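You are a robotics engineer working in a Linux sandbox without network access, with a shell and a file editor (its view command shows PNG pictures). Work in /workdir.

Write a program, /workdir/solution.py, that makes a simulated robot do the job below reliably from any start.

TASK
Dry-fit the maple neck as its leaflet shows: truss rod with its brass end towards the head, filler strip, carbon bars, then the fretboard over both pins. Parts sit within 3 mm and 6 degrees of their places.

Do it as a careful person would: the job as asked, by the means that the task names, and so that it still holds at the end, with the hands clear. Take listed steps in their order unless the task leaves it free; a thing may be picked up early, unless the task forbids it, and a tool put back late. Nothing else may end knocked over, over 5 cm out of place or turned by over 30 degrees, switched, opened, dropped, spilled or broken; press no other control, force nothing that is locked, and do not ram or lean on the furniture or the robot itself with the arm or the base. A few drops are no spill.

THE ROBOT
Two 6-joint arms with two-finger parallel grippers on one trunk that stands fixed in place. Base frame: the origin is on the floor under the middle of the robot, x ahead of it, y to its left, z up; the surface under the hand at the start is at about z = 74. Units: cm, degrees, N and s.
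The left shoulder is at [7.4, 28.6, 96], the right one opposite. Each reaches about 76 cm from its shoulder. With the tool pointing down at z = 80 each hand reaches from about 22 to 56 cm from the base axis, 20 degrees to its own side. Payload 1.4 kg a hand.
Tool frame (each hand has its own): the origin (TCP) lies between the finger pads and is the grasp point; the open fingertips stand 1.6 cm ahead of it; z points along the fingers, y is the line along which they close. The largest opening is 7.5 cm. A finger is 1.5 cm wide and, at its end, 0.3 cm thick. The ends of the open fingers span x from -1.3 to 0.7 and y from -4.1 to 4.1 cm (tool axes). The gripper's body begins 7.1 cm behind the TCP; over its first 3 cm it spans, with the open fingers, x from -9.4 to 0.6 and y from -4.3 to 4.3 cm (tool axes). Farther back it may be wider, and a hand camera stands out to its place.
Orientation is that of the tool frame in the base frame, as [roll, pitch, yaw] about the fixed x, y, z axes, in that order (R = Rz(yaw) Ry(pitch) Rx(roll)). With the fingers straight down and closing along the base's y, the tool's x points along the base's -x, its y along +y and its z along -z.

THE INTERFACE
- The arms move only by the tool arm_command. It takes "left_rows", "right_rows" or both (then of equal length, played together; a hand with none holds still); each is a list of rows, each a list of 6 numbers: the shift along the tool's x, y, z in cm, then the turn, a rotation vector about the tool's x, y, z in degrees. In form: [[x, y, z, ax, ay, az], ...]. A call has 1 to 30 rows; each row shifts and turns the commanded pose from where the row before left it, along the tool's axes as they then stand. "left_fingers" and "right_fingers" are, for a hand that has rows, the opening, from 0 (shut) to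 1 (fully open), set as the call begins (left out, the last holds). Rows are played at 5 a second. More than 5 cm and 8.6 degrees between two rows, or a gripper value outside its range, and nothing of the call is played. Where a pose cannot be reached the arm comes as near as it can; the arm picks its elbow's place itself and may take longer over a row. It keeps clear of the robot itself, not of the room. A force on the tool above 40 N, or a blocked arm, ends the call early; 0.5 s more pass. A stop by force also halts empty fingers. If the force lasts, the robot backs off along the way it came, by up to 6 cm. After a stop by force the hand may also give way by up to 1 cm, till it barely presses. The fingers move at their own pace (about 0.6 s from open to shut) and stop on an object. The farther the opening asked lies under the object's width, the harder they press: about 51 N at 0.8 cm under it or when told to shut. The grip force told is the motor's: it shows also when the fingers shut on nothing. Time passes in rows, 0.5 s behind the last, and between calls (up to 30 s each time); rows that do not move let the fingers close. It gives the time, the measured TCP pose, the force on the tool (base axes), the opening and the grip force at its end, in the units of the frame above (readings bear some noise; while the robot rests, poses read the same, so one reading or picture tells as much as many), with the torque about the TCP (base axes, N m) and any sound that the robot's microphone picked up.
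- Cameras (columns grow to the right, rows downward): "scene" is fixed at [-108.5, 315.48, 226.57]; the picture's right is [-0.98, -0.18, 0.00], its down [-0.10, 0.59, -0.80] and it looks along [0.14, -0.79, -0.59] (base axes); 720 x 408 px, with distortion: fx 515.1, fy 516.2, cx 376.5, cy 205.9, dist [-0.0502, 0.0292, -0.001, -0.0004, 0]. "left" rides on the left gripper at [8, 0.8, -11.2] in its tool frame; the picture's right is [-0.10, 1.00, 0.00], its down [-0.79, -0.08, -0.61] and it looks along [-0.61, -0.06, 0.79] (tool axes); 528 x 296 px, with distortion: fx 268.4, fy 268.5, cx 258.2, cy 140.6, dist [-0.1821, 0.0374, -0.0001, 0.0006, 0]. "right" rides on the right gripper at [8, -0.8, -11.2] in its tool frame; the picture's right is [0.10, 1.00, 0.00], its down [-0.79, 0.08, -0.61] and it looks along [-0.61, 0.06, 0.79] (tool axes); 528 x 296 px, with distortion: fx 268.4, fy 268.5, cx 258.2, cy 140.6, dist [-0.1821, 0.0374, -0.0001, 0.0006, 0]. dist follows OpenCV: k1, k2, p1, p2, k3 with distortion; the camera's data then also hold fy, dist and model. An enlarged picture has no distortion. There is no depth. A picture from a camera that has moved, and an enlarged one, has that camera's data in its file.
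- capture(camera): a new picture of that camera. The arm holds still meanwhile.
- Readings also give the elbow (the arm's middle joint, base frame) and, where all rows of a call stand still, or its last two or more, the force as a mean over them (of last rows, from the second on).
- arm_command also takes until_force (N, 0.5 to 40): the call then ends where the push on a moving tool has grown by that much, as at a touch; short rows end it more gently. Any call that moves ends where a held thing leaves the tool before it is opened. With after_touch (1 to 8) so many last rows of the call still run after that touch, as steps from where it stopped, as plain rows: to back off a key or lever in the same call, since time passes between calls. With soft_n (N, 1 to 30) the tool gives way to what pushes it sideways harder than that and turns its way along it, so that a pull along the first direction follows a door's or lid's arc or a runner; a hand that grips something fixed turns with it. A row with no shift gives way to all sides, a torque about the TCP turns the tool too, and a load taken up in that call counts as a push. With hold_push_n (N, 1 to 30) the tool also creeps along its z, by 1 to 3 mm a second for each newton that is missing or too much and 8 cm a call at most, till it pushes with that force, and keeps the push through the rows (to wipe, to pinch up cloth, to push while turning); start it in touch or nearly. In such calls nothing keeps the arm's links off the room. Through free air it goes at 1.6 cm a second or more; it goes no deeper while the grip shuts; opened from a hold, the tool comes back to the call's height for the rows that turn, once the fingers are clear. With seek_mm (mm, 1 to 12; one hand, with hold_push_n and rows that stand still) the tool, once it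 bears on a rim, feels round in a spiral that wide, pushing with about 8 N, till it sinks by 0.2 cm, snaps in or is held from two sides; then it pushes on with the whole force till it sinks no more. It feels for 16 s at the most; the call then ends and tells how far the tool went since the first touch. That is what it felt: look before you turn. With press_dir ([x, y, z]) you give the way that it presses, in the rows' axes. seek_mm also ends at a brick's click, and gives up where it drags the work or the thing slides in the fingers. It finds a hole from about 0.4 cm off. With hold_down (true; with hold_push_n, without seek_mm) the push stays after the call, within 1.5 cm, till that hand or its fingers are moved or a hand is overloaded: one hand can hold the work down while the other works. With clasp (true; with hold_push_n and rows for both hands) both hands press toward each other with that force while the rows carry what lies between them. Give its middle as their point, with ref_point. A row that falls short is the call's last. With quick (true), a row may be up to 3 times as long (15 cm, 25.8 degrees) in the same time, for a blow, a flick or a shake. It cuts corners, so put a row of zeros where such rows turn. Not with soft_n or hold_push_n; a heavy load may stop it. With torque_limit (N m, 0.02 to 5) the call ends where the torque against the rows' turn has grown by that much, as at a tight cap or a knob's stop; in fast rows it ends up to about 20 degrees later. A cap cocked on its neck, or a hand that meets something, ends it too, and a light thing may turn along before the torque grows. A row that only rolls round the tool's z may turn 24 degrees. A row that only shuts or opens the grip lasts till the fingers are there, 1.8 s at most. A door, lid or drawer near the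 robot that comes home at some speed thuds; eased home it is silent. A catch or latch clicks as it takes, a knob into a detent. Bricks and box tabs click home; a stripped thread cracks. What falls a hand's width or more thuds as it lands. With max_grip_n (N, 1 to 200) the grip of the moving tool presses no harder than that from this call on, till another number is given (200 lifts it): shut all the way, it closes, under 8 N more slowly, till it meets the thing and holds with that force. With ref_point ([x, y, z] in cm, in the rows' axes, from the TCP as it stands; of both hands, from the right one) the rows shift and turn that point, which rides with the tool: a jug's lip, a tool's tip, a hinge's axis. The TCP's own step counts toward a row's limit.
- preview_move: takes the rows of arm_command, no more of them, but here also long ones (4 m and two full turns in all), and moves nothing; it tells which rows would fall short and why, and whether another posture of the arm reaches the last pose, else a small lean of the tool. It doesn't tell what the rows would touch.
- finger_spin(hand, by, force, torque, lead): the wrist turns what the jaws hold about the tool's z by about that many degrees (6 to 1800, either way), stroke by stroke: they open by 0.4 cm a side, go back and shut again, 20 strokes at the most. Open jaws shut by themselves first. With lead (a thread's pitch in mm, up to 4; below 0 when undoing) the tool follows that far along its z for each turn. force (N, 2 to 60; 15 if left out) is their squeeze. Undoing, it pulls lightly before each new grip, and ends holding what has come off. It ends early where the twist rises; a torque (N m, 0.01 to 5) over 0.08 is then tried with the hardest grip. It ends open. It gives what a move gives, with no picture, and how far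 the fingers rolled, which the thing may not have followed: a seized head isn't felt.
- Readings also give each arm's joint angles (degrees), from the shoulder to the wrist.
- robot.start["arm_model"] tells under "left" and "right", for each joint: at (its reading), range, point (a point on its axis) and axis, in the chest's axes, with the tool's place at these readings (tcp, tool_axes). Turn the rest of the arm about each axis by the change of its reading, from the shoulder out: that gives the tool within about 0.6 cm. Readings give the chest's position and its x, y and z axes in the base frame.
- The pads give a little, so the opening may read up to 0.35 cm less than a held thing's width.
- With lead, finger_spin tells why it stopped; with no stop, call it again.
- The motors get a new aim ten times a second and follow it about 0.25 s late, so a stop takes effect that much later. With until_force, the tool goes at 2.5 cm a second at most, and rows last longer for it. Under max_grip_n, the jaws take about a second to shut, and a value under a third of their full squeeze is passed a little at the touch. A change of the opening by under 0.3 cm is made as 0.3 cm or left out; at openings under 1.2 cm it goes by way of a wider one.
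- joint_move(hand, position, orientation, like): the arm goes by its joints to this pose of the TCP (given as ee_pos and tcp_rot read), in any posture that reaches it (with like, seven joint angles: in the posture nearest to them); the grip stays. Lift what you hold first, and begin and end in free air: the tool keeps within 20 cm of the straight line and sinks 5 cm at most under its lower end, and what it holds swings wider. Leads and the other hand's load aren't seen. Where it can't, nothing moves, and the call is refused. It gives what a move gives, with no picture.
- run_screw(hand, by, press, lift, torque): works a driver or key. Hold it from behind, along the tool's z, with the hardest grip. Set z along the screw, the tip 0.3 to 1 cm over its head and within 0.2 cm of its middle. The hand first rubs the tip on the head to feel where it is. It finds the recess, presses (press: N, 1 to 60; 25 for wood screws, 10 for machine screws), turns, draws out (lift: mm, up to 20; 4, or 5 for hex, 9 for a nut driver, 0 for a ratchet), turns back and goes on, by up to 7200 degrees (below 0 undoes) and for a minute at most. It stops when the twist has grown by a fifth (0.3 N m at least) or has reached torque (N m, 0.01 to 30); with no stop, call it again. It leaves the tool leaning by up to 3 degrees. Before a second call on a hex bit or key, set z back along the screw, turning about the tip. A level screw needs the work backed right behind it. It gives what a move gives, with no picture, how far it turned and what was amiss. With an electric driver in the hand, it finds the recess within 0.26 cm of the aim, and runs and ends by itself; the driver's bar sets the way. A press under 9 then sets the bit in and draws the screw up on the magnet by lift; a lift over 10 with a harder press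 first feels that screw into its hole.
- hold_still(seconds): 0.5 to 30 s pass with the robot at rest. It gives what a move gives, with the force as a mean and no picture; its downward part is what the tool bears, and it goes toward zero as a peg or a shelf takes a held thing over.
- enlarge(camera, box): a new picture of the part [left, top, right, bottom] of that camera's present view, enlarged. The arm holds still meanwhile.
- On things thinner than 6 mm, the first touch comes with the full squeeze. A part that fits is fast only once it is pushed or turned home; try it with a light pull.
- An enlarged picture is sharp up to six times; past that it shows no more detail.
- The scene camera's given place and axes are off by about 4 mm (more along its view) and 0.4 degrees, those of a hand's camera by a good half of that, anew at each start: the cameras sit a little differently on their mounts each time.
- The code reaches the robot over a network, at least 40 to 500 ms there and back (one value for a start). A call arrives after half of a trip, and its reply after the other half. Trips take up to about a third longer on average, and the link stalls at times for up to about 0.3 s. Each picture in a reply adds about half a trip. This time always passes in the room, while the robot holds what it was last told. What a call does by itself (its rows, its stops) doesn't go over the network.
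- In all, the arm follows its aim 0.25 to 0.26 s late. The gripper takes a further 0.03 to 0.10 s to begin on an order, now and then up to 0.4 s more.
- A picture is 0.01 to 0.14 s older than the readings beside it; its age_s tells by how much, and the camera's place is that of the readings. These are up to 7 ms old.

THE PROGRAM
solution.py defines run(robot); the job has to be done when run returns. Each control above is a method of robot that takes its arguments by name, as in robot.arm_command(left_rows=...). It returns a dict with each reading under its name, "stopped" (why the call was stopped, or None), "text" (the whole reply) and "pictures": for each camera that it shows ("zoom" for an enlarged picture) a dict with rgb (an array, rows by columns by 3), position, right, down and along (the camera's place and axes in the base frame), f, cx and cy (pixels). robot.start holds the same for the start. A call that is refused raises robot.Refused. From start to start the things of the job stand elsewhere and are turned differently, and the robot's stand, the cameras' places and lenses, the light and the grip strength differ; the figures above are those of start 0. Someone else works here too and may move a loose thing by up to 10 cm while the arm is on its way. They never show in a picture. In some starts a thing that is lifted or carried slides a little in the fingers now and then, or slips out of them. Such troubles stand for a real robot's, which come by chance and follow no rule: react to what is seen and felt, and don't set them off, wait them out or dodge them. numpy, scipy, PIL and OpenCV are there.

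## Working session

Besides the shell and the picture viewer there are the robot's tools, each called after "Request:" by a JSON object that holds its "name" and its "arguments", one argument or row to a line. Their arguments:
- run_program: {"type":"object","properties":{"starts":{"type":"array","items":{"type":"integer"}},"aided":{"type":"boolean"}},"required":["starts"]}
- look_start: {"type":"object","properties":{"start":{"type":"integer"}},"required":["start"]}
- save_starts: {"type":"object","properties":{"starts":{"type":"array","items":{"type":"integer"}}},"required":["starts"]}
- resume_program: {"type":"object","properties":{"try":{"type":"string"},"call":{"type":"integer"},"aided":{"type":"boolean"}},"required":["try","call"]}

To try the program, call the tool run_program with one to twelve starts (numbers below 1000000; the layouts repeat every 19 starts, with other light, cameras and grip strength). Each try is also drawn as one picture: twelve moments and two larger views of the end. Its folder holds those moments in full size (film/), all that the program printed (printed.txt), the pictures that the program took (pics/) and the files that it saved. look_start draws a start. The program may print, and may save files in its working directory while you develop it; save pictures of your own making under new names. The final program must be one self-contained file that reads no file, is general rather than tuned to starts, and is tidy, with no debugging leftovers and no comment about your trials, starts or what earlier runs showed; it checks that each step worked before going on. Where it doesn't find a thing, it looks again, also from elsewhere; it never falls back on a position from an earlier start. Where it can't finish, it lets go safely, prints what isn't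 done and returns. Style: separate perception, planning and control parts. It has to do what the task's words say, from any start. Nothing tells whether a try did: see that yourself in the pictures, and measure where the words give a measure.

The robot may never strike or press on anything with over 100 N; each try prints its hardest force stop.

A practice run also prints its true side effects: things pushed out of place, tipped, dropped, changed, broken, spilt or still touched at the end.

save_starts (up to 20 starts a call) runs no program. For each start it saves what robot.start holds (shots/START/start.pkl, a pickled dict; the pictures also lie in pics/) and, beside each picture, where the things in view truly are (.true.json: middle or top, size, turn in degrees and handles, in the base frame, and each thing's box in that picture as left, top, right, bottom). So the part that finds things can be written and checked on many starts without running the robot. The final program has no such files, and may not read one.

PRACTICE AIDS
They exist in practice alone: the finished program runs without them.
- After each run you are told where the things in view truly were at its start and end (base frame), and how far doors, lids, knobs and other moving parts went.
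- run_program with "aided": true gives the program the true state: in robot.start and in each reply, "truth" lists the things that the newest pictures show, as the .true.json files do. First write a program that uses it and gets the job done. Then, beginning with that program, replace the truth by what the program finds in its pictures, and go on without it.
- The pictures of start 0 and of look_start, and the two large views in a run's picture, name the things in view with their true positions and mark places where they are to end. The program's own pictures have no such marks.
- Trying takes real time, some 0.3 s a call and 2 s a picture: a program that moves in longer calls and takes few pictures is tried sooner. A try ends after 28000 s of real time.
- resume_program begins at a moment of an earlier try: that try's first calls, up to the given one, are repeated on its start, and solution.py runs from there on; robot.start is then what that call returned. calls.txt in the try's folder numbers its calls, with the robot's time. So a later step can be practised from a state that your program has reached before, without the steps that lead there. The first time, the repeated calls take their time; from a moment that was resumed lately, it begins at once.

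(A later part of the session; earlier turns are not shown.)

```bash
cd /workdir && ls dev && wc -l dev/c*.py && cat dev/c1*.py dev/c2*.py
```

```text
__pycache__
ba0.pkl
ba0.py
ba1.pkl
ba1.py
board0.pkl
build.py
c1_geom.py
c2_models.py
c3_vision.py
c4_belief.py
c5_find.py
c6_plan.py
c7_control.py
c8_survey.py
c9_job.py
cc.py
collect.py
core.py
core_old.py
dbg.py
ed.py
err0.py
ev.py
final.py
fit0.py
gp.py
harness.py
init.pkl
jc.py
kin.py
lay.py
lib.py
ml.py
neckpics.pkl
o1.py
o2.py
o3.py
o4.py
o5.py
o6.py
o7.py
old_job.txt
raw.py
rp.py
sh.py
sol_board.py
sol_drop.py
sol_stub.py
t1.py
t2.py
t3.py
t4.py
t5.py
t6.py
t7.py
tr.py
tx.py
vis.py
   199 dev/c1_geom.py
   157 dev/c2_models.py
   172 dev/c3_vision.py
   269 dev/c4_belief.py
   143 dev/c5_find.py
   259 dev/c6_plan.py
   164 dev/c7_control.py
   232 dev/c8_survey.py
   496 dev/c9_job.py
    16 dev/cc.py
    19 dev/collect.py
  2091 dev/core.py
  1272 dev/core_old.py
  5489 total
import contextlib
import itertools

import cv2
import numpy as np
from scipy.spatial import ConvexHull
from scipy.spatial.transform import Rotation

rad = np.radians
HANDS = ("left", "right")
X_AXIS, Y_AXIS, Z_AXIS = np.eye(3)


# ======================================================================================
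# Geometry (cm and radians; poses are 4 x 4 matrices, twists are (shift, turn))
# ======================================================================================

CROSS = np.array([np.cross(np.eye(3), axis) for axis in np.eye(3)]).reshape(3, 9)


def skew(v):
    return (v @ CROSS).reshape(3, 3)


def rotation(vector):
    vector = np.asarray(vector, float)
    angle = np.linalg.norm(vector, axis=-1)[..., None, None]
    k = (vector @ CROSS).reshape(*vector.shape[:-1], 3, 3) / (angle + 1e-30)
    return np.eye(3) + np.sin(angle) * k + (1 - np.cos(angle)) * k @ k


def turn_of(matrix):
    return Rotation.from_matrix(matrix[..., :3, :3]).as_rotvec()


def pose_of(matrix, shift):
    pose = np.zeros((*np.broadcast_shapes(np.shape(matrix)[:-2], np.shape(shift)[:-1]), 4, 4))
    pose[..., :3, :3], pose[..., :3, 3], pose[..., 3, 3] = matrix, shift, 1
    return pose


def frame(shift=(0, 0, 0), turn=(0, 0, 0)):
    return pose_of(turn if np.ndim(turn) == 2 else rotation(turn), shift)


def inverse(pose):
    matrix = np.swapaxes(pose[..., :3, :3], -1, -2)
    return pose_of(matrix, -(matrix @ pose[..., :3, 3:])[..., 0])


def apply(pose, points):
    shift = pose[:3, 3] if pose.ndim == 2 else pose[..., None, :3, 3]
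    return np.asarray(points, float) @ np.swapaxes(pose[..., :3, :3], -1, -2) + shift


def turned_about(point, matrix):
    return pose_of(matrix, point - matrix @ point)


def adjoint(pose):
    """Maps a twist in the pose's own axes to a twist about the base's origin."""
    r = pose[:3, :3]
    return np.block([[r, skew(pose[:3, 3]) @ r], [np.zeros((3, 3)), r]])


def unit(v):
    return v / (np.linalg.norm(v, axis=-1, keepdims=True) + 1e-12)


def heading(pose):
    return np.arctan2(pose[1, 0], pose[0, 0])


def roll_of(pose):
    return np.arctan2(pose[2, 1], pose[2, 2])


class Hull:
    """A convex solid."""

    def __init__(self, corners):
        self.corners = np.asarray(corners, float)
        planes = ConvexHull(self.corners).equations
        self.planes = planes[np.unique(planes.round(5), axis=0, return_index=True)[1]]

    def blocks(self, eye, points, margin):
        """Which lines of sight from eye to the points pass within margin of the solid."""
        start = self.planes[:, :3] @ eye + self.planes[:, 3] - margin
        rate = (points - eye) @ self.planes[:, :3].T
        at = -start / np.where(np.abs(rate) < 1e-9, 1e-9, rate)
        enter = np.where(rate < 0, at, 0).max(axis=1)
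        leave = np.where(rate >= 0, at, 1).min(axis=1)
        return np.maximum(enter, 0) < np.minimum(leave, 1)

    def distance(self, points):
        """A lower bound of the points' distance; negative inside."""
        return (points @ self.planes[:, :3].T + self.planes[:, 3]).max(axis=-1)


def box(xs, ys, zs):
    return Hull([(x, y, z) for x in xs for y in ys for z in zs])


class Chain:
    """Forward and inverse kinematics of one arm. Postures and poses may come in arrays of any shape."""

    MOVING = [0, 1, 3, 4, 5, 6]
    LEVEL = rad([0, 0, 90, 0, 90, 0])  # the upper arm stands upright, and the forearm and the tool point ahead
    MASSES = np.array([0, 1.47, 0.98, 0.46, 0.4, 0.8])
    HAND_BALLS = np.array([(-4.5, 0, -14, 4.5), (-4.5, -3.5, -8.5, 5), (-4.5, 3.5, -8.5, 5), (3, 0, -12.5, 3),
                           (8, 0, -12, 3.2), (-1.2, -3.3, -2.5, 2.8), (-1.2, 3.3, -2.5, 2.8), (0, -3, 0.5, 1.5),
                           (0, 3, 0.5, 1.5)])

    def __init__(self, start, hand):
        model = start["arm_model"][hand]
        chest = frame(start["chest position"], Rotation.from_matrix(np.transpose(start["chest axes"])).as_matrix())
        self.low, self.high = (rad(model["range"])[self.MOVING] + rad([3, -3])).T
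        self.low[2] = max(self.low[2], rad(24))  # the elbow stays on one side of its straight position
        self.home = rad(model["at"])[self.MOVING]
        self.points = apply(chest, model["point"])[self.MOVING]
        self.axes = unit(np.array(model["axis"])[self.MOVING]) @ chest[:3, :3].T
        self.tool = chest @ frame(model["tcp"], Rotation.from_matrix(np.transpose(model["tool_axes"])).as_matrix())
        self.tool, self.points, self.axes = self.links(self.LEVEL)
        self.home = self.LEVEL

    def links(self, q):
        """The tool's pose, and a point and the direction of each joint's axis."""
        turns = rotation((q - self.home)[..., None] * self.axes)
        pose, points, axes = np.broadcast_to(np.eye(4), (*q.shape[:-1], 4, 4)), [], []
        for joint, (point, axis) in enumerate(zip(self.points, self.axes)):
            points.append(pose[..., :3, :3] @ point + pose[..., :3, 3])
            axes.append(pose[..., :3, :3] @ axis)
            pose = pose @ turned_about(point, turns[..., joint, :, :])
        return pose @ self.tool, np.stack(points, axis=-2), np.stack(axes, axis=-2)

    def forward(self, q):
        return self.links(q)[0]

    def twists(self, q):
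        """The tool's twist, about the base's origin, for each joint."""
        _, points, axes = self.links(q)
        return np.c_[np.cross(points, axes), axes].T

    def inverse(self, tool):
        """The posture for a tool pose, in closed form; NaN where the arm is too short."""
        p, axes = self.points, self.axes
        wrist = p[5] + (p[4] - p[5]) @ axes[5] * axes[5]
        upper, fore, last = (complex(*(b - a)[::2]) for a, b in ((p[1], p[2]), (p[2], p[3]), (p[3], wrist)))
        goal = tool[..., :3, :3] @ apply(inverse(self.tool), wrist) + tool[..., :3, 3] - p[0]
        yaw = np.arctan2(goal[..., 1], goal[..., 0])
        turn = rotation(-yaw[..., None] * Z_AXIS) @ tool[..., :3, :3]
        pitch, swing = np.arctan2(turn[..., 2, 2], turn[..., 0, 2]), np.arcsin(np.clip(turn[..., 1, 2], -1, 1))
        reach = (np.hypot(goal[..., 0], goal[..., 1]) + 1j * goal[..., 2] - complex(*(p[1] - p[0])[::2])
                 - last * np.exp(1j * pitch))
        cosine = (abs(reach) ** 2 - abs(upper) ** 2 - abs(fore) ** 2) / (2 * abs(upper * fore))
        bend = np.arccos(np.where(np.abs(cosine) <= 1, cosine, np.nan))
        elbow = bend + np.angle(fore / upper)
        shoulder = np.angle((upper + fore * np.exp(-1j * elbow)) * np.conj(reach))
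        roll = np.arctan2(turn[..., 1, 0], turn[..., 1, 1])
        signs = np.sign([axes[0, 2], 1, 1, 1, axes[4, 2], axes[5, 0]])
        angles = np.stack([yaw, shoulder, elbow, -pitch - shoulder - elbow, swing, roll], axis=-1)
        return self.LEVEL + signs * ((angles + np.pi) % (2 * np.pi) - np.pi)

    def room(self, q):
        """How far each joint is from its nearer limit; negative beyond it."""
        return np.nan_to_num(np.minimum(q - self.low, self.high - q), nan=-1)

    def weight_torques(self, q):
        tool, p, axes = self.links(q)
        centres = np.concatenate([(p[..., :-1, :] + p[..., 1:, :]) / 2, (2 * p[..., 5:, :] + tool[..., None, :3, 3]) / 3], -2)
        carried = np.triu(np.tile(self.MASSES, (6, 1)))
        levers = carried @ centres - carried.sum(axis=1)[:, None] * p
        return (axes * np.cross(levers, -0.0981 * Z_AXIS)).sum(axis=-1)

    def balls(self, q):
        """Spheres (x, y, z, radius) that enclose the arm (the first twelve), its gripper and its camera."""
        tool, p, _ = self.links(q)
        along = np.r_[np.linspace(1, 3, 11), 4]
        links = np.maximum(1 - np.abs(along[:, None] - np.arange(6)), 0) @ p
        centres = np.concatenate([links, apply(tool, self.HAND_BALLS[:, :3])], axis=-2)
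        radii = np.broadcast_to(np.r_[[4.5] * 12, self.HAND_BALLS[:, 3]], centres.shape[:-1])
        return np.concatenate([centres, radii[..., None]], axis=-1)


def clearance(balls, others):
    """The least gap between each set of spheres and the other spheres."""
    others = others.reshape(-1, 4)
    squares = (balls[..., None, :3] ** 2).sum(axis=-1) + (others[:, :3] ** 2).sum(axis=1) - 2 * balls[..., :3] @ others[:, :3].T
    return (np.sqrt(np.abs(squares)) - balls[..., 3:] - others[:, 3]).min(axis=(-2, -1))


def pointing_down(facing, lean=0.0, roll=0.0):
    """A tool orientation: the camera faces this heading, the fingers lean toward it and roll round it."""
    turns = [rotation(np.multiply.outer(*pair)) for pair in ((facing, Z_AXIS), (roll, X_AXIS), (lean, -Y_AXIS))]
    return turns[0] @ turns[1] @ turns[2] @ np.diag([-1.0, 1, -1])


def raised(pose, height):
    return frame(height * Z_AXIS) @ pose


# ======================================================================================
# Models of the things. The neck, the board and each strip have their own frame:
# x toward the head, z up, the origin on the top face.
# ======================================================================================

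TABLE_Z = 74.0
REST_HEIGHT = 1.2       # the rests hold the parts this far over the table
NECK_HEIGHT = 3.4       # the neck's top face over the table
NECK_LENGTH = 46.0
SIDE_CHANNEL_Y = 1.38
PINS = np.array([(-21.8, 1.9, 0.0), (21.5, -1.5, 0.0)])  # at the heel and at the head
PIN_HEIGHT = 0.62
SLEEVE_X, NUT_X = -1.1, 20.55  # the middles of the truss rod's blue sleeve and of its brass end
DOTS = [(14.57, 0), (8.63, 0), (3.34, 0), (-1.37, 0), (-7.5, 1.1), (-7.5, -1.1), (-12.64, 0), (-15.6, 0), (-18.24, 0)]
JIG_HALF_WIDTH = 5.0    # the jig's plate and clamps reach this far from the neck's middle
SUPPORT_X = 13.0        # the board's rest bears it this far from its middle
TIP_Z = 1.6             # the fingertips ahead of the TCP
TIP_X = (-0.5, 0.6)     # the span of their flat end
FULL_GAP = 7.5

# How the colour (red, green, blue) changes across an edge, toward its left.
ANY_STEP, BRIGHTER, BLUER, YELLOWER = np.array([(0, 0, 0), (0.4, 0.5, 0.1), (-0.7, 0, 0.7), (0.6, 0, -0.6)])


class Shape:
    """The edges of a rigid thing that show in pictures, and the solids that hide what lies behind."""

    def __init__(self, tolerance, solids=(), finest=np.inf):
        self.tolerance = tolerance  # how far the real edges may lie from these
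        self.finest = finest        # edges this close to each other have to show apart
        self.solids = list(solids)
        self.screens = []           # the solids that may hide some of the thing's own edges
        self.points, self.along, self.inward, self.step = np.zeros((4, 0, 3))
        self.faces = np.zeros((0, 2, 3))
        self.edge, self.long = np.zeros(0, int), np.zeros(0, bool)

    def add(self, points, along, faces, step, long):
        count = len(points)
        along = np.broadcast_to(along, (count, 3))
        self.points = np.r_[self.points, points]
        self.along = np.r_[self.along, along]
        self.inward = np.r_[self.inward, np.cross(faces[0], along)]
        self.faces = np.r_[self.faces, np.broadcast_to(faces, (count, 2, 3))]
        self.edge = np.r_[self.edge, np.full(count, self.edge.max(initial=-1) + 1)]
        self.step = np.r_[self.step, np.tile(step, (count, 1))]
        self.long = np.r_[self.long, np.full(count, long)]

    def line(self, a, b, faces=(Z_AXIS, Z_AXIS), step=ANY_STEP):
        """An edge between two faces, of which the first lies on its left."""
        a, b = np.array(a, float), np.array(b, float)
        length = np.linalg.norm(b - a)
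        gap = min(0.25 * length, 0.25)
        steps = np.linspace(gap, length - gap, max(3, int(length / 0.12)))
        self.add(a + np.outer(steps / length, b - a), (b - a) / length, faces, step, length > 8)

    def border(self, corners, z=0.0, step=ANY_STEP):
        """Edges from corner to corner of a level face, which lies on the left of the way."""
        for a, b in zip(corners, corners[1:]):
            self.line((*a, z), (*b, z), step=step)

    def ring(self, centre, radius, step):
        """A level circle; step is the change of colour toward its inside."""
        angles = np.linspace(0, 2 * np.pi, 12, endpoint=False)
        outward = np.c_[np.cos(angles), np.sin(angles), 0 * angles]
        self.add(centre + radius * outward, np.cross(Z_AXIS, outward), (Z_AXIS, Z_AXIS), step, False)

    def slab(self, corners, height):
        """All edges of a flat solid whose top face has these corners, counterclockwise."""
        top = np.array([(*corner, 0.0) for corner in corners])
        down = -height * Z_AXIS
        sides = np.cross(unit(np.roll(top, -1, axis=0) - top), Z_AXIS)
        for a, b, side, side_before in zip(top, np.roll(top, -1, axis=0), sides, np.roll(sides, 1, axis=0)):
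            self.line(a, b, (Z_AXIS, side))
            self.line(a + down, b + down, (side, -Z_AXIS))
            self.line(a, a + down, (side, side_before))
        self.solids.append(Hull(np.r_[top, top + down]))


def rectangle(x0, x1, half_width, y=0.0):
    return [(x0, y - half_width), (x1, y - half_width), (x1, y + half_width), (x0, y + half_width)]


def neck_shape():
    """The neck on its jig, which still shows when the board covers the neck."""
    outline = [(23, 2.35), (-23, 3.0), (-23, -3.0), (23, -2.35)]
    shape = Shape(0.008, [Hull([(x, y, z) for x, y in outline for z in (-0.06, -NECK_HEIGHT)])], 0.62)
    slot = [(23, -0.52), (20.4, -0.52), (20.4, -0.36), (-20.6, -0.36), (-20.6, 0.36), (20.4, 0.36), (20.4, 0.52),
            (23, 0.52)]
    for rim in (outline + slot, *(rectangle(-18.6, 18.6, 0.31, side * SIDE_CHANNEL_Y)[::-1] for side in (-1, 1))):
        shape.border(rim + rim[:1], step=BRIGHTER)
    shape.border(np.roll(rectangle(-25.49, 23, JIG_HALF_WIDTH), 2, axis=0).tolist(), -2.23)
    for side in (-1, 1):
        shape.ring((-24.31, 4.1 * side, -2.17), 0.37, BLUER)
        for x in (-18, 18):  # a clamp and its screw
            shape.border([(x + side * dx, side * y) for dx, y in ((1.98, 3.1), (1.98, 4.69), (-1.98, 4.69), (-1.98, 3.1))], -1.34)
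            shape.ring((x, 3.8 * side, -1.27), 0.37, BLUER)
            shape.solids.append(box((x - 2, x + 2), (2.4 * side, 4.7 * side), (-2.2, -1.4)))
    shape.solids.append(box((-25.4, 42), (-4.95, 4.95), (-NECK_HEIGHT, -2.3)))
    shape.screens = shape.solids
    return shape


def strip_shape(length, width, height):
    shape = Shape(0.025)
    shape.slab(rectangle(-length / 2, length / 2, width / 2), height)
    return shape


def rod_shape():
    shape = Shape(0.03, [box((19.45, 21.65), (-0.4, 0.4), (-0.9, -0.05))])
    shape.slab(rectangle(-21.65, 19.42, 0.31), 0.95)
    sleeve = np.abs(shape.points[:, 0] - SLEEVE_X) < 19.05  # its edges are rounded
    shape.points[sleeve] -= 0.03 * np.sign(shape.points[sleeve] + 0.5 * Z_AXIS) * (0, 1, 1)
    for x, step in ((-20.15, BLUER), (17.95, -BLUER), (19.47, YELLOWER)):  # steel, blue sleeve, steel, brass
        shape.line((x, 0.31, 0), (x, -0.31, 0), step=step)
        shape.line((x, -0.31, 0), (x, -0.31, -0.95), (-Y_AXIS, -Y_AXIS), step)
        shape.line((x, 0.31, -0.95), (x, 0.31, 0), (Y_AXIS, Y_AXIS), step)
    return shape


def board_shape():
    shape = Shape(0.015)
    shape.slab([(23, 2.3), (-23, 2.95), (-23, -2.95), (23, -2.3)], 0.6)
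    for dot in DOTS:
        shape.ring((*dot, 0), 0.305, BRIGHTER)
    for hole in PINS:
        shape.ring(hole, 0.38, BRIGHTER)
        shape.ring(hole, 0.205, -BRIGHTER)
    return shape


def fingertip_shape():
    """The outline of the fully open fingers' ends, as the hand's own camera sees it."""
    shape = Shape(0.008)
    for side in (-1, 1):
        for a, b in (((-0.45, 0, 1.6), (0.5, 0, 1.6)), ((-0.65, 0, 1.48), (-1.95, 0, -0.08)),
                     ((0.6, 0.29, 1.5), (0.6, 0.6, -0.2)), ((0.6, 0.02, 1.6), (0.6, 0.2, 1.6))):
            a, b = ((x, side * (y + 3.785), z) for x, y, z in (a, b))
            shape.line(a, b, (-Z_AXIS, X_AXIS))
    return shape


def finger_solids(side):
    """One finger in the tool's axes, as it stands with the gripper shut."""
    sections = [(TIP_Z, TIP_X[0], 0.28), (-0.5, -2.3, 0.75), (-3.7, -5.2, 2.1), (-5.0, -9.3, 2.5), (-6.8, -9.3, 2.5)]
    return [Hull([(x, side * y, z) for z, back, thick in pair for x in (back, 0.6) for y in (0, thick)])
            for pair in zip(sections, sections[1:])]


FINGERS = {side: finger_solids(side) for side in (-1, 1)}
BEAM_FRONT = 15.7  # the trunk's beam carries the arms, and reaches this far over the table
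BEAM = box((-15, BEAM_FRONT), (-41.5, 41.5), (79.5, 86.6))
TRUNK = [box((-15, 16.5), (-42, 42), (74, 88)), box((0, 12), (-35, 35), (74, 99)), box((-5, 5), (-5, 5), (74, 140))]
GRIPPER_BODY = box((-9.6, 0.8), (-4.6, 4.6), (-13.0, -6.7))
HAND_CAMERA = box((7.2, 10.4), (-2.1, 2.1), (-13.6, -10.4))
```

```bash
cd /workdir && cat dev/c3*.py dev/c4*.py
```

```text
# ======================================================================================
# Perception 1: fitting a shape's edges to a picture
# ======================================================================================

class Picture:
    def __init__(self, data):
        self.rgb = cv2.GaussianBlur(np.asarray(data["rgb"], np.float32), (0, 0), 0.7)
        self.size = np.array(self.rgb.shape[1::-1])
        self.focal = np.array([data["f"], data.get("fy") or data["f"]])
        self.centre = np.array([data["cx"], data["cy"]]) - 0.5
        self.dist = data.get("dist")
        axes = np.transpose([data["right"], data["down"], data["along"]])
        self.told_pose = frame(data["position"], Rotation.from_matrix(axes).as_matrix())

    def project(self, points):
        """Pixels of points in the camera's axes; far outside the picture for points out of view."""
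        xy = points[..., :2] / np.maximum(points[..., 2:], 1e-3)
        r2 = (xy ** 2).sum(axis=-1, keepdims=True)
        if self.dist is not None:
            k1, k2, p1, p2, k3 = self.dist
            r = np.minimum(r2, 3.0)
            skewed = 2 * xy * (xy @ [[p2], [p1]]) + r * [p2, p1]
            xy = xy * (1 + r * (k1 + r * (k2 + r * k3))) + skewed
        return np.where((r2 < 3.0) & (points[..., 2:] > 1), xy * self.focal + self.centre, -1e4)

    def contains(self, pixels, border=0):
        return ((pixels >= border) & (pixels <= self.size - 1 - border)).all(axis=-1)

    def colours(self, pixels):
        flat = pixels.reshape(-1, 2).astype(np.float32)
        grid = np.r_[flat, np.zeros((-len(flat) % 500 + 500, 2), np.float32)].reshape(-1, 500, 2)
        found = cv2.remap(self.rgb, grid, None, cv2.INTER_LINEAR, borderMode=cv2.BORDER_REPLICATE)
        return found.reshape(-1, 3)[:len(flat)].reshape(*pixels.shape[:-1], 3)


class EdgeSamples:
    """Spaced points of a shape's visible edges, with the colour steps found across each of them."""

    STEP = 0.5  # pixels between the places tried across an edge

    def __init__(self, picture, shape, pose, hidden):
        """pose is the shape's in the camera's axes; hidden tells which points in these axes are covered."""
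        points = apply(pose, shape.points)
        pixels = picture.project(points)
        facing = np.einsum("nfk,nk->nf", shape.faces @ pose[:3, :3].T, -unit(points)).max(axis=1) > 0.08
        slant = np.abs((np.cross(shape.along, shape.inward) @ pose[:3, :3].T * unit(points)).sum(axis=1))
        resolved = shape.finest * (slant + 1e-9) * picture.focal[0] > 1.6 * points[:, 2]
        index = np.flatnonzero(facing & resolved & picture.contains(pixels, 4))
        walked = np.cumsum(np.minimum(np.linalg.norm(np.diff(pixels[index], axis=0, prepend=0), axis=1), 20))
        spacing = np.where(shape.long[index], 9, 2.5)
        index = index[(np.diff(walked // spacing, prepend=-1) != 0) | (np.diff(shape.edge[index], prepend=-1) != 0)]
        index = index[~hidden(points[index])]
        for solid in shape.screens:
            index = index[~solid.blocks(inverse(pose)[:3, 3], shape.points[index], 0.05)]

        self.picture, self.shape, self.index, self.count = picture, shape, index, len(index)
        self.pixels, self.long = pixels[index], shape.long[index]
        self.tangents = unit(self.pixels_at(pose, 0.01 * shape.along[index]) - self.pixels)
        self.normals = self.tangents @ [[0, 1], [-1, 0]]
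        inward = self.pixels_at(pose, 0.01 * shape.inward[index]) - self.pixels
        self.normals *= np.where((inward * self.normals).sum(axis=1) < 0, -1, 1)[:, None]
        self.rates = self.rates_at(pose)
        # The points of one edge err together, so a long edge counts as a few independent points only.
        company = np.bincount(shape.edge[index], minlength=1)[shape.edge[index]]
        self.share = np.minimum(1, np.where(self.long, 4, 2) / np.maximum(company, 1))
        self.error = np.hypot(0.3, shape.tolerance * picture.focal[0] / points[index, 2])

    def pixels_at(self, pose, shift=0):
        return self.picture.project(apply(pose, self.shape.points[self.index] + shift))

    def offsets_at(self, pose):
        return ((self.pixels_at(pose) - self.pixels) * self.normals).sum(axis=1)

    def rates_at(self, pose):
        """How far each point moves across its edge, in pixels, for a twist in the shape's axes."""
        here = self.offsets_at(pose)
        slope = np.transpose([((self.pixels_at(pose, 1e-3 * axis) - self.pixels) * self.normals).sum(axis=1) - here
                              for axis in np.eye(3)]) / 1e-3
        return np.c_[slope, np.cross(self.shape.points[self.index], slope)]

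    def scan(self, reach):
        """Finds the steps within reach pixels: their strength (0 to 1) and exact offset for each place tried."""
        half = int(reach / self.STEP) + 3
        self.places = np.arange(-half, half + 1) * self.STEP
        lines = self.pixels[:, None] + self.places[:, None] * self.normals[:, None]
        sideways = (self.tangents * np.where(self.long, 2.0, 0.6)[:, None])[:, None]
        profile = sum(self.picture.colours(lines + k * sideways) for k in (-1, 0, 1)) / 3
        change = np.gradient(profile, self.STEP, axis=1)
        step = self.shape.step[self.index, None]
        slope = np.where(step.any(axis=2), (change * step).sum(axis=2), np.sqrt((change ** 2).mean(axis=2)))
        before, after = np.roll(slope, 1, axis=1), np.roll(slope, -1, axis=1)
        peak = (slope >= before) & (slope > after) & (slope > 1.2) & self.picture.contains(lines, 1)
        peak[:, [0, -1]] = False
        contrast = np.maximum(slope, 0) / (profile.mean(axis=2) + 25)
        self.strength = peak * contrast ** 2 / (contrast ** 2 + 0.05 ** 2)
        self.exact = self.places + peak * self.STEP * (before - after) / 2 / np.minimum(before + after - 2 * slope, -1e-6)

    def pull(self, width):
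        """Tables for each place: how much edge lies within about width pixels, and where."""
        kernel = np.exp(-0.5 * ((self.places[:, None] - self.places) / width) ** 2)
        amount = self.strength @ kernel
        return amount, (self.strength * self.exact) @ kernel / (amount + 1e-9)

    def look_up(self, table, offsets):
        columns = np.clip(np.rint((offsets - self.places[0]) / self.STEP).astype(int), 0, len(self.places) - 1)
        return table[np.arange(self.count), columns]

    def information(self, weights, rates=None):
        rates = self.rates if rates is None else rates
        return rates.T @ (rates * (weights * self.share / self.error ** 2)[:, None])

    def best_twist(self, mean, spread, starts, reach):
        """Draws each start to the edges near it, and gives the twist that then fits best."""
        self.scan(reach)
        twists, prior = starts, np.linalg.inv(spread)
        squares = (self.rates[:, :, None] * self.rates[:, None, :]).reshape(-1, 36)
        finest = max(0.8, np.median(self.error))
        for width in np.geomspace(max(finest, min(reach / 6, 4)), finest, 3):
            amount, target = self.pull(width)
            for _ in range(3):
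                offsets = twists @ self.rates.T
                near = self.look_up(amount, offsets)
                weights = near / (near + 0.25) * np.sqrt(self.share) / width ** 2
                normal = (weights @ squares).reshape(-1, 6, 6) + prior
                drawn = (weights * self.look_up(target, offsets)) @ self.rates + prior @ mean
                twists = np.linalg.solve(normal, drawn[..., None])[..., 0]
        fit = np.minimum(self.look_up(amount, twists @ self.rates.T), 1) @ np.sqrt(self.share)
        return twists[np.argmax(fit - 0.25 * (((twists - mean) @ prior) * (twists - mean)).sum(axis=1))]

    def match(self):
        """Pairs each point with the step that lies on it, if there is one."""
        self.scan(3 * self.error.max() + 1)
        closeness = self.strength * np.exp(-0.5 * (self.exact / (0.5 + self.error[:, None])) ** 2)
        rows, columns = np.arange(self.count), closeness.argmax(axis=1)
        self.found, self.weights = self.exact[rows, columns], closeness[rows, columns]
        self.quality, self.end_quality = self.matched(self.index >= 0), self.matched(~self.long)
        self.evidence = np.sqrt(self.share) @ (np.minimum(1, 2.5 * self.weights) - 0.6)

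    def matched(self, chosen):
        """The share of these points that lie on a step; NaN if they are too few to tell."""
        if chosen.sum() < 8:
            return np.nan
        return np.average(np.minimum(1, 2.5 * self.weights[chosen]), weights=np.sqrt(self.share[chosen]))


def fit_shape(picture, shape, pose, spread, hidden):
    """The shape's pose that fits the picture best, near pose (spread: covariance of a twist), and its matches."""
    random = np.random.default_rng(0)
    best, open_spread = pose, spread
    for _ in range(4):
        samples = EdgeSamples(picture, shape, best, hidden)
        if samples.count < 8:
            return None, None
        doubt = np.sqrt(((samples.rates @ open_spread) * samples.rates).sum(axis=1))
        reach = np.clip(3 * np.percentile(doubt, 95) + 2, 4, 70)
        starts = random.multivariate_normal(np.zeros(6), 1.5 * open_spread, int(np.clip(12 * reach - 40, 4, 400)))
        starts[0] = 0
        back = inverse(best) @ pose
        twist = samples.best_twist(np.r_[back[:3, 3], turn_of(back)], spread, starts, reach)
        best = best @ frame(twist[:3], twist[3:])
        if reach < 6:
            break
        # The long edges are now in place; what they leave open is searched again.
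        open_spread = np.linalg.inv(np.linalg.inv(open_spread) + 0.02 * samples.information(samples.long)
                                    + 1e-3 * samples.information(~samples.long))
    samples = EdgeSamples(picture, shape, best, hidden)
    if samples.count < 8:
        return None, None
    samples.match()
    return best, samples


# ======================================================================================
# Perception 2: one estimate (a Kalman filter) of the arms' errors and the things' poses
# ======================================================================================

# What a picture shows of a thing: nothing; long edges, but no end where one should be; long edges only; an end too.
ABSENT, ENDLESS, SIDES, WHOLE = range(4)


class Body:
    """A rigid thing. Its pose is anchor, in its holder's tool axes or the base's, changed by a twist of the state."""

    def __init__(self, name, kind, shape, size=(0, 0, 0), seat=(0, 0, 0), depth=0.0, balance=0.0):
        self.name, self.kind, self.shape = name, kind, shape
        self.length, self.width, self.height = size
        self.seat = np.array(seat, float)  # where its origin belongs, in the neck's axes
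        self.depth = depth                 # how far the fingertips reach down its sides
        self.balance = balance             # the x of its centre of mass
        self.anchor, self.holder, self.slot = None, None, None
        self.fitted = False
        self.disturbed = False             # something has gone wrong with it, so it may lie anyhow
        self.last_place = None             # where it was when it got lost

    def axis(self, count=15):
        return np.linspace(-0.5, 0.5, count)[:, None] * self.length * X_AXIS

    def end_patch(self, end, span):
        """Points round one end of the body, and so far along it."""
        return np.array([(end * (self.length / 2 - x), y, 0) for x in np.linspace(-2.5, span, 8) for y in (-3.2, 3.2)])


class ArmState:
    """What the robot reports of one arm, and where its errors lie in the state."""

    SIZE = 30

    def __init__(self, start, hand, first):
        self.hand, self.chain = hand, Chain(start, hand)
        self.offsets, self.sag, self.play, self.slack, self.mount = (
            slice(k, k + 6) for k in range(first, first + self.SIZE, 6))
        self.side = np.zeros(6)  # the way that each joint last turned
        self.read(start)
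        self.picture = self.lens = Picture(start["pictures"][hand])
        self.told_mount = inverse(self.told) @ self.picture.told_pose
        self.tips = Body("fingertips", "fingertips", fingertip_shape())
        self.tips.anchor, self.tips.holder = np.eye(4), hand

    def read(self, reply):
        turn = Rotation.from_euler("xyz", reply[self.hand + "_tcp_rot"], degrees=True).as_matrix()
        self.told = frame(reply[self.hand + "_ee_pos"], turn)
        self.motors = rad(reply[self.hand + "_joint angles"])[Chain.MOVING]
        self.gap = reply[self.hand + "_finger_gap"]


class Belief:
    OFFSET = rad([2.0, 1.5, 1.5, 3.0, 3.0, 3.0])        # joint zero errors
    SAG = rad([0.0, 0.17, 0.1, 0.3, 0.5, 0.0])          # bending for each N m of weight
    SAG_DOUBT = rad([0.01, 0.15, 0.2, 0.5, 1.0, 0.3])
    SLACK = rad([0.2, 0, 0, 0, 0.03, 0.03])             # how far a link stays behind its motor
    SLACK_DOUBT = rad([0.08, 0.01, 0.01, 0.01, 0.08, 0.08])
    PLAY = rad([0.13, 0.08, 0.1, 0.15, 0.15, 0.18])     # the part that changes from move to move
    MOUNT = np.r_[0.2, 0.2, 0.3, rad([0.3] * 3)]

    def __init__(self, start, bodies):
        self.arms = {hand: ArmState(start, hand, ArmState.SIZE * k) for k, hand in enumerate(HANDS)}
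        self.bodies = bodies
        for k, body in enumerate(bodies):
            body.slot = slice(2 * ArmState.SIZE + 6 * k, 2 * ArmState.SIZE + 6 * k + 6)
        self.state = np.zeros(bodies[-1].slot.stop)
        self.spread = np.eye(len(self.state))
        for arm in self.arms.values():
            self.state[arm.sag], self.state[arm.slack] = self.SAG, self.SLACK
            for slot, doubt in ((arm.offsets, self.OFFSET), (arm.sag, self.SAG_DOUBT), (arm.play, self.PLAY),
                                (arm.slack, self.SLACK_DOUBT), (arm.mount, self.MOUNT)):
                self.spread[slot, slot] = np.diag(doubt ** 2)

    def saved(self):
        return self.state.copy(), self.spread.copy()

    def restore(self, saved):
        self.state, self.spread = (values.copy() for values in saved)

    # ---- the arms

    def read(self, reply):
        for arm in self.arms.values():
            before = arm.motors
            arm.read(reply)
            self.shake(arm.hand, np.exp(-np.abs(arm.motors - before).max() / rad(3)))

    def shake(self, hand, kept, scale=1):
        """Keeps only this share of what is known of the arm's play."""
        play = self.arms[hand].play
        self.state[play] *= kept
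        self.spread[play] *= kept
        self.spread[:, play] *= kept
        self.spread[play, play] += np.diag((1 - kept ** 2) * (scale * self.PLAY) ** 2)

    def joints(self, hand):
        """The arm's posture: the motors' readings without the slack."""
        arm = self.arms[hand]
        return arm.motors - self.state[arm.slack] * arm.side

    def true_joints(self, hand, joints=None):
        arm = self.arms[hand]
        joints = self.joints(hand) if joints is None else joints
        return joints + self.state[arm.offsets] + self.state[arm.play] + self.state[arm.sag] * arm.chain.weight_torques(joints)

    def tool(self, hand):
        arm = self.arms[hand]
        true, read = arm.chain.forward(np.array([self.true_joints(hand), arm.motors]))
        return true @ inverse(read) @ arm.told

    def mount(self, hand):
        arm = self.arms[hand]
        return arm.told_mount @ frame(*self.state[arm.mount].reshape(2, 3))

    def camera(self, hand):
        return self.tool(hand) @ self.mount(hand)

    def tool_rates(self, hand):
        """The twist of the tool, about the base's origin, for each entry of the state."""
        arm = self.arms[hand]
        rates, twists = np.zeros((6, len(self.state))), arm.chain.twists(self.true_joints(hand))
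        rates[:, arm.offsets] = rates[:, arm.play] = twists
        rates[:, arm.sag] = twists * arm.chain.weight_torques(arm.motors)
        rates[:, arm.slack] = -twists * arm.side
        return rates

    # ---- the things

    def local(self, body):
        return body.anchor @ frame(*self.state[body.slot].reshape(2, 3)) if body.slot else body.anchor

    def pose(self, body):
        return self.tool(body.holder) @ self.local(body) if body.holder else self.local(body)

    def body_rates(self, body):
        rates = self.tool_rates(body.holder) if body.holder else np.zeros((6, len(self.state)))
        if body.slot:
            rates[:, body.slot] += adjoint(self.pose(body))
        return rates

    def held(self, hand):
        return [body for body in self.bodies if body.holder == hand]

    def in_fingers(self, hand, body):
        return self.arms[hand].gap > 0.95 * body.width - 0.3

    def put(self, body, pose, doubt):
        """Forgets what was known of the body; it is now thought to lie at pose."""
        body.anchor, body.holder = pose, None
        self.state[body.slot] = self.spread[body.slot] = self.spread[:, body.slot] = 0
        self.loosen(body, doubt)

    def forget(self, body):
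        if body.anchor is not None:
            body.last_place = self.pose(body)[:3, 3]
        body.anchor, body.holder, body.fitted, body.disturbed = None, None, False, True

    def loosen(self, body, doubt):
        """The body may have moved by about so many cm along and degrees round its own axes. A held strip cannot roll."""
        free = (1, 1, 1, body.holder is None or body.kind == "board", 1, 1)
        self.spread[body.slot, body.slot] += np.diag((np.r_[doubt[:3], rad(doubt[3:])] * free) ** 2 + 1e-10)

    def hand_over(self, body, holder):
        """From now on the body moves with this hand, or (None) stays where it is."""
        pose, rates = self.pose(body), self.body_rates(body)
        change = np.eye(len(self.state))
        change[body.slot] = adjoint(inverse(pose)) @ (rates - self.tool_rates(holder) if holder else rates)
        self.spread = change @ self.spread @ change.T
        body.anchor, body.holder = inverse(self.tool(holder)) @ pose if holder else pose, holder
        self.state[body.slot] = 0

    def learn(self, rates, surprise, doubt):
        """Takes in a measurement that is linear in the state."""
        gain = self.spread @ rates.T @ np.linalg.inv(rates @ self.spread @ rates.T + np.diag(np.square(doubt)))
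        self.state = self.state + gain @ surprise
        self.spread = self.spread - gain @ rates @ self.spread

    # ---- pictures

    def take(self, hand, data):
        arm = self.arms[hand]
        arm.picture = Picture(data)
        arm.told = arm.picture.told_pose @ inverse(arm.told_mount)
        return arm.picture

    def recall(self, shots):
        """Goes through (hand, picture) pairs taken since the last move, making each that hand's last picture."""
        for hand, picture in shots:
            if picture is not None:
                self.arms[hand].picture = picture
                yield hand

    def hider(self, hand, bodies=()):
        """A test of which points, in the axes of this hand's camera, are covered by the robot or by these things."""
        camera = self.camera(hand)
        solids = [(self.pose(body), solid, 0.03) for body in bodies for solid in body.shape.solids]
        solids.append((np.eye(4), BEAM, 0.5))
        for arm in self.arms.values():
            tool, margin = self.tool(arm.hand), 0.15 if arm.hand == hand else 0.4
            solids.append((tool, GRIPPER_BODY, margin))
            solids += [(tool @ frame(side * arm.gap / 2 * Y_AXIS), solid, margin)
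                       for side in FINGERS for solid in FINGERS[side]]
        solids = [(inverse(pose) @ camera, solid, margin) for pose, solid, margin in solids]

        balls = np.concatenate([arm.chain.balls(self.true_joints(arm.hand))[:12 if arm.hand == hand else 17]
                                for arm in self.arms.values()])
        centres = apply(inverse(camera), balls[:, :3])

        def hidden(points):
            nearest = np.clip(unit(points) @ centres.T, 0, np.linalg.norm(points, axis=1, keepdims=True))
            by_arms = ((centres ** 2).sum(axis=1) - 2 * nearest * (unit(points) @ centres.T) + nearest ** 2 < balls[:, 3] ** 2)
            by_solids = [solid.blocks(pose[:3, 3], apply(pose, points), margin) for pose, solid, margin in solids]
            return by_arms.any(axis=1) | np.any(by_solids, axis=0)
        return hidden

    def relative(self, hand, body):
        """The body's pose in the camera's axes, and its twist there for each entry of the state."""
        pose, camera = self.pose(body), self.camera(hand)
        rates = self.body_rates(body) - self.tool_rates(hand)
        rates[:, self.arms[hand].mount] -= adjoint(camera)
        return inverse(camera) @ pose, adjoint(inverse(pose)) @ rates

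    def match(self, hand, body, slide=0.0):
        """Seeks the body's edges in the hand's last picture, as far out as it is in doubt."""
        pose, rates = self.relative(hand, body)
        spread = rates @ self.spread @ rates.T + np.diag([slide ** 2, 0, 0, 0, 0, 0]) + 1e-9 * np.eye(6)
        others = [other for other in self.bodies if other is not body and other.anchor is not None and not other.fitted]
        hidden = self.hider(hand, others) if body.slot else lambda points: np.zeros(len(points), bool)
        return fit_shape(self.arms[hand].picture, body.shape, pose, spread, hidden)[1]

    def absorb(self, hand, body, samples):
        """Corrects the estimate by matched edges."""
        before = self.state
        for round_ in range(5):
            pose, rates = self.relative(hand, body)
            miss = samples.found - samples.offsets_at(pose)
            weights = samples.weights / (1 + (miss / (2 * samples.error)) ** 2) if round_ > 1 else samples.weights
            moves = samples.rates_at(pose)
            information = samples.information(weights, moves)
            wanted = moves.T @ (weights * samples.share / samples.error ** 2 * miss)
            gain = self.spread @ rates.T @ np.linalg.inv(np.eye(6) + information @ rates @ self.spread @ rates.T)
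            self.state = before + gain @ (wanted + information @ rates @ (self.state - before))
        self.spread = self.spread - gain @ information @ rates @ self.spread
        self.spread = (self.spread + self.spread.T) / 2
        # A large correction spoils the linear picture of what has been measured before; that counts as more play.
        jolt = max(np.abs(self.state - before)[arm.offsets].max() for arm in self.arms.values())
        for arm in self.arms.values():
            self.spread[arm.play, arm.play] += (0.15 * jolt) ** 2 * np.eye(6)

    def observe(self, hand, body, enough):
        """Fits the body in the hand's last picture, and tells what of it is there; None if it is out of view."""
        samples = self.match(hand, body)
        if samples is None:
            return None
        if samples.quality < enough:
            return ABSENT
        if body.kind != "neck" and samples.end_quality < 0.7:
            slid = self.match(hand, body, 1.0)
            if slid is not None and slid.quality >= enough and slid.end_quality > max(0.55, samples.end_quality + 0.2):
                self.loosen(body, (1.0, 0, 0, 0, 0, 0))
                samples = slid
        if samples.end_quality < 0.5:
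            samples.weights = samples.weights * samples.long
        self.absorb(hand, body, samples)
        return SIDES if np.isnan(samples.end_quality) else WHOLE if samples.end_quality >= 0.5 else ENDLESS
```

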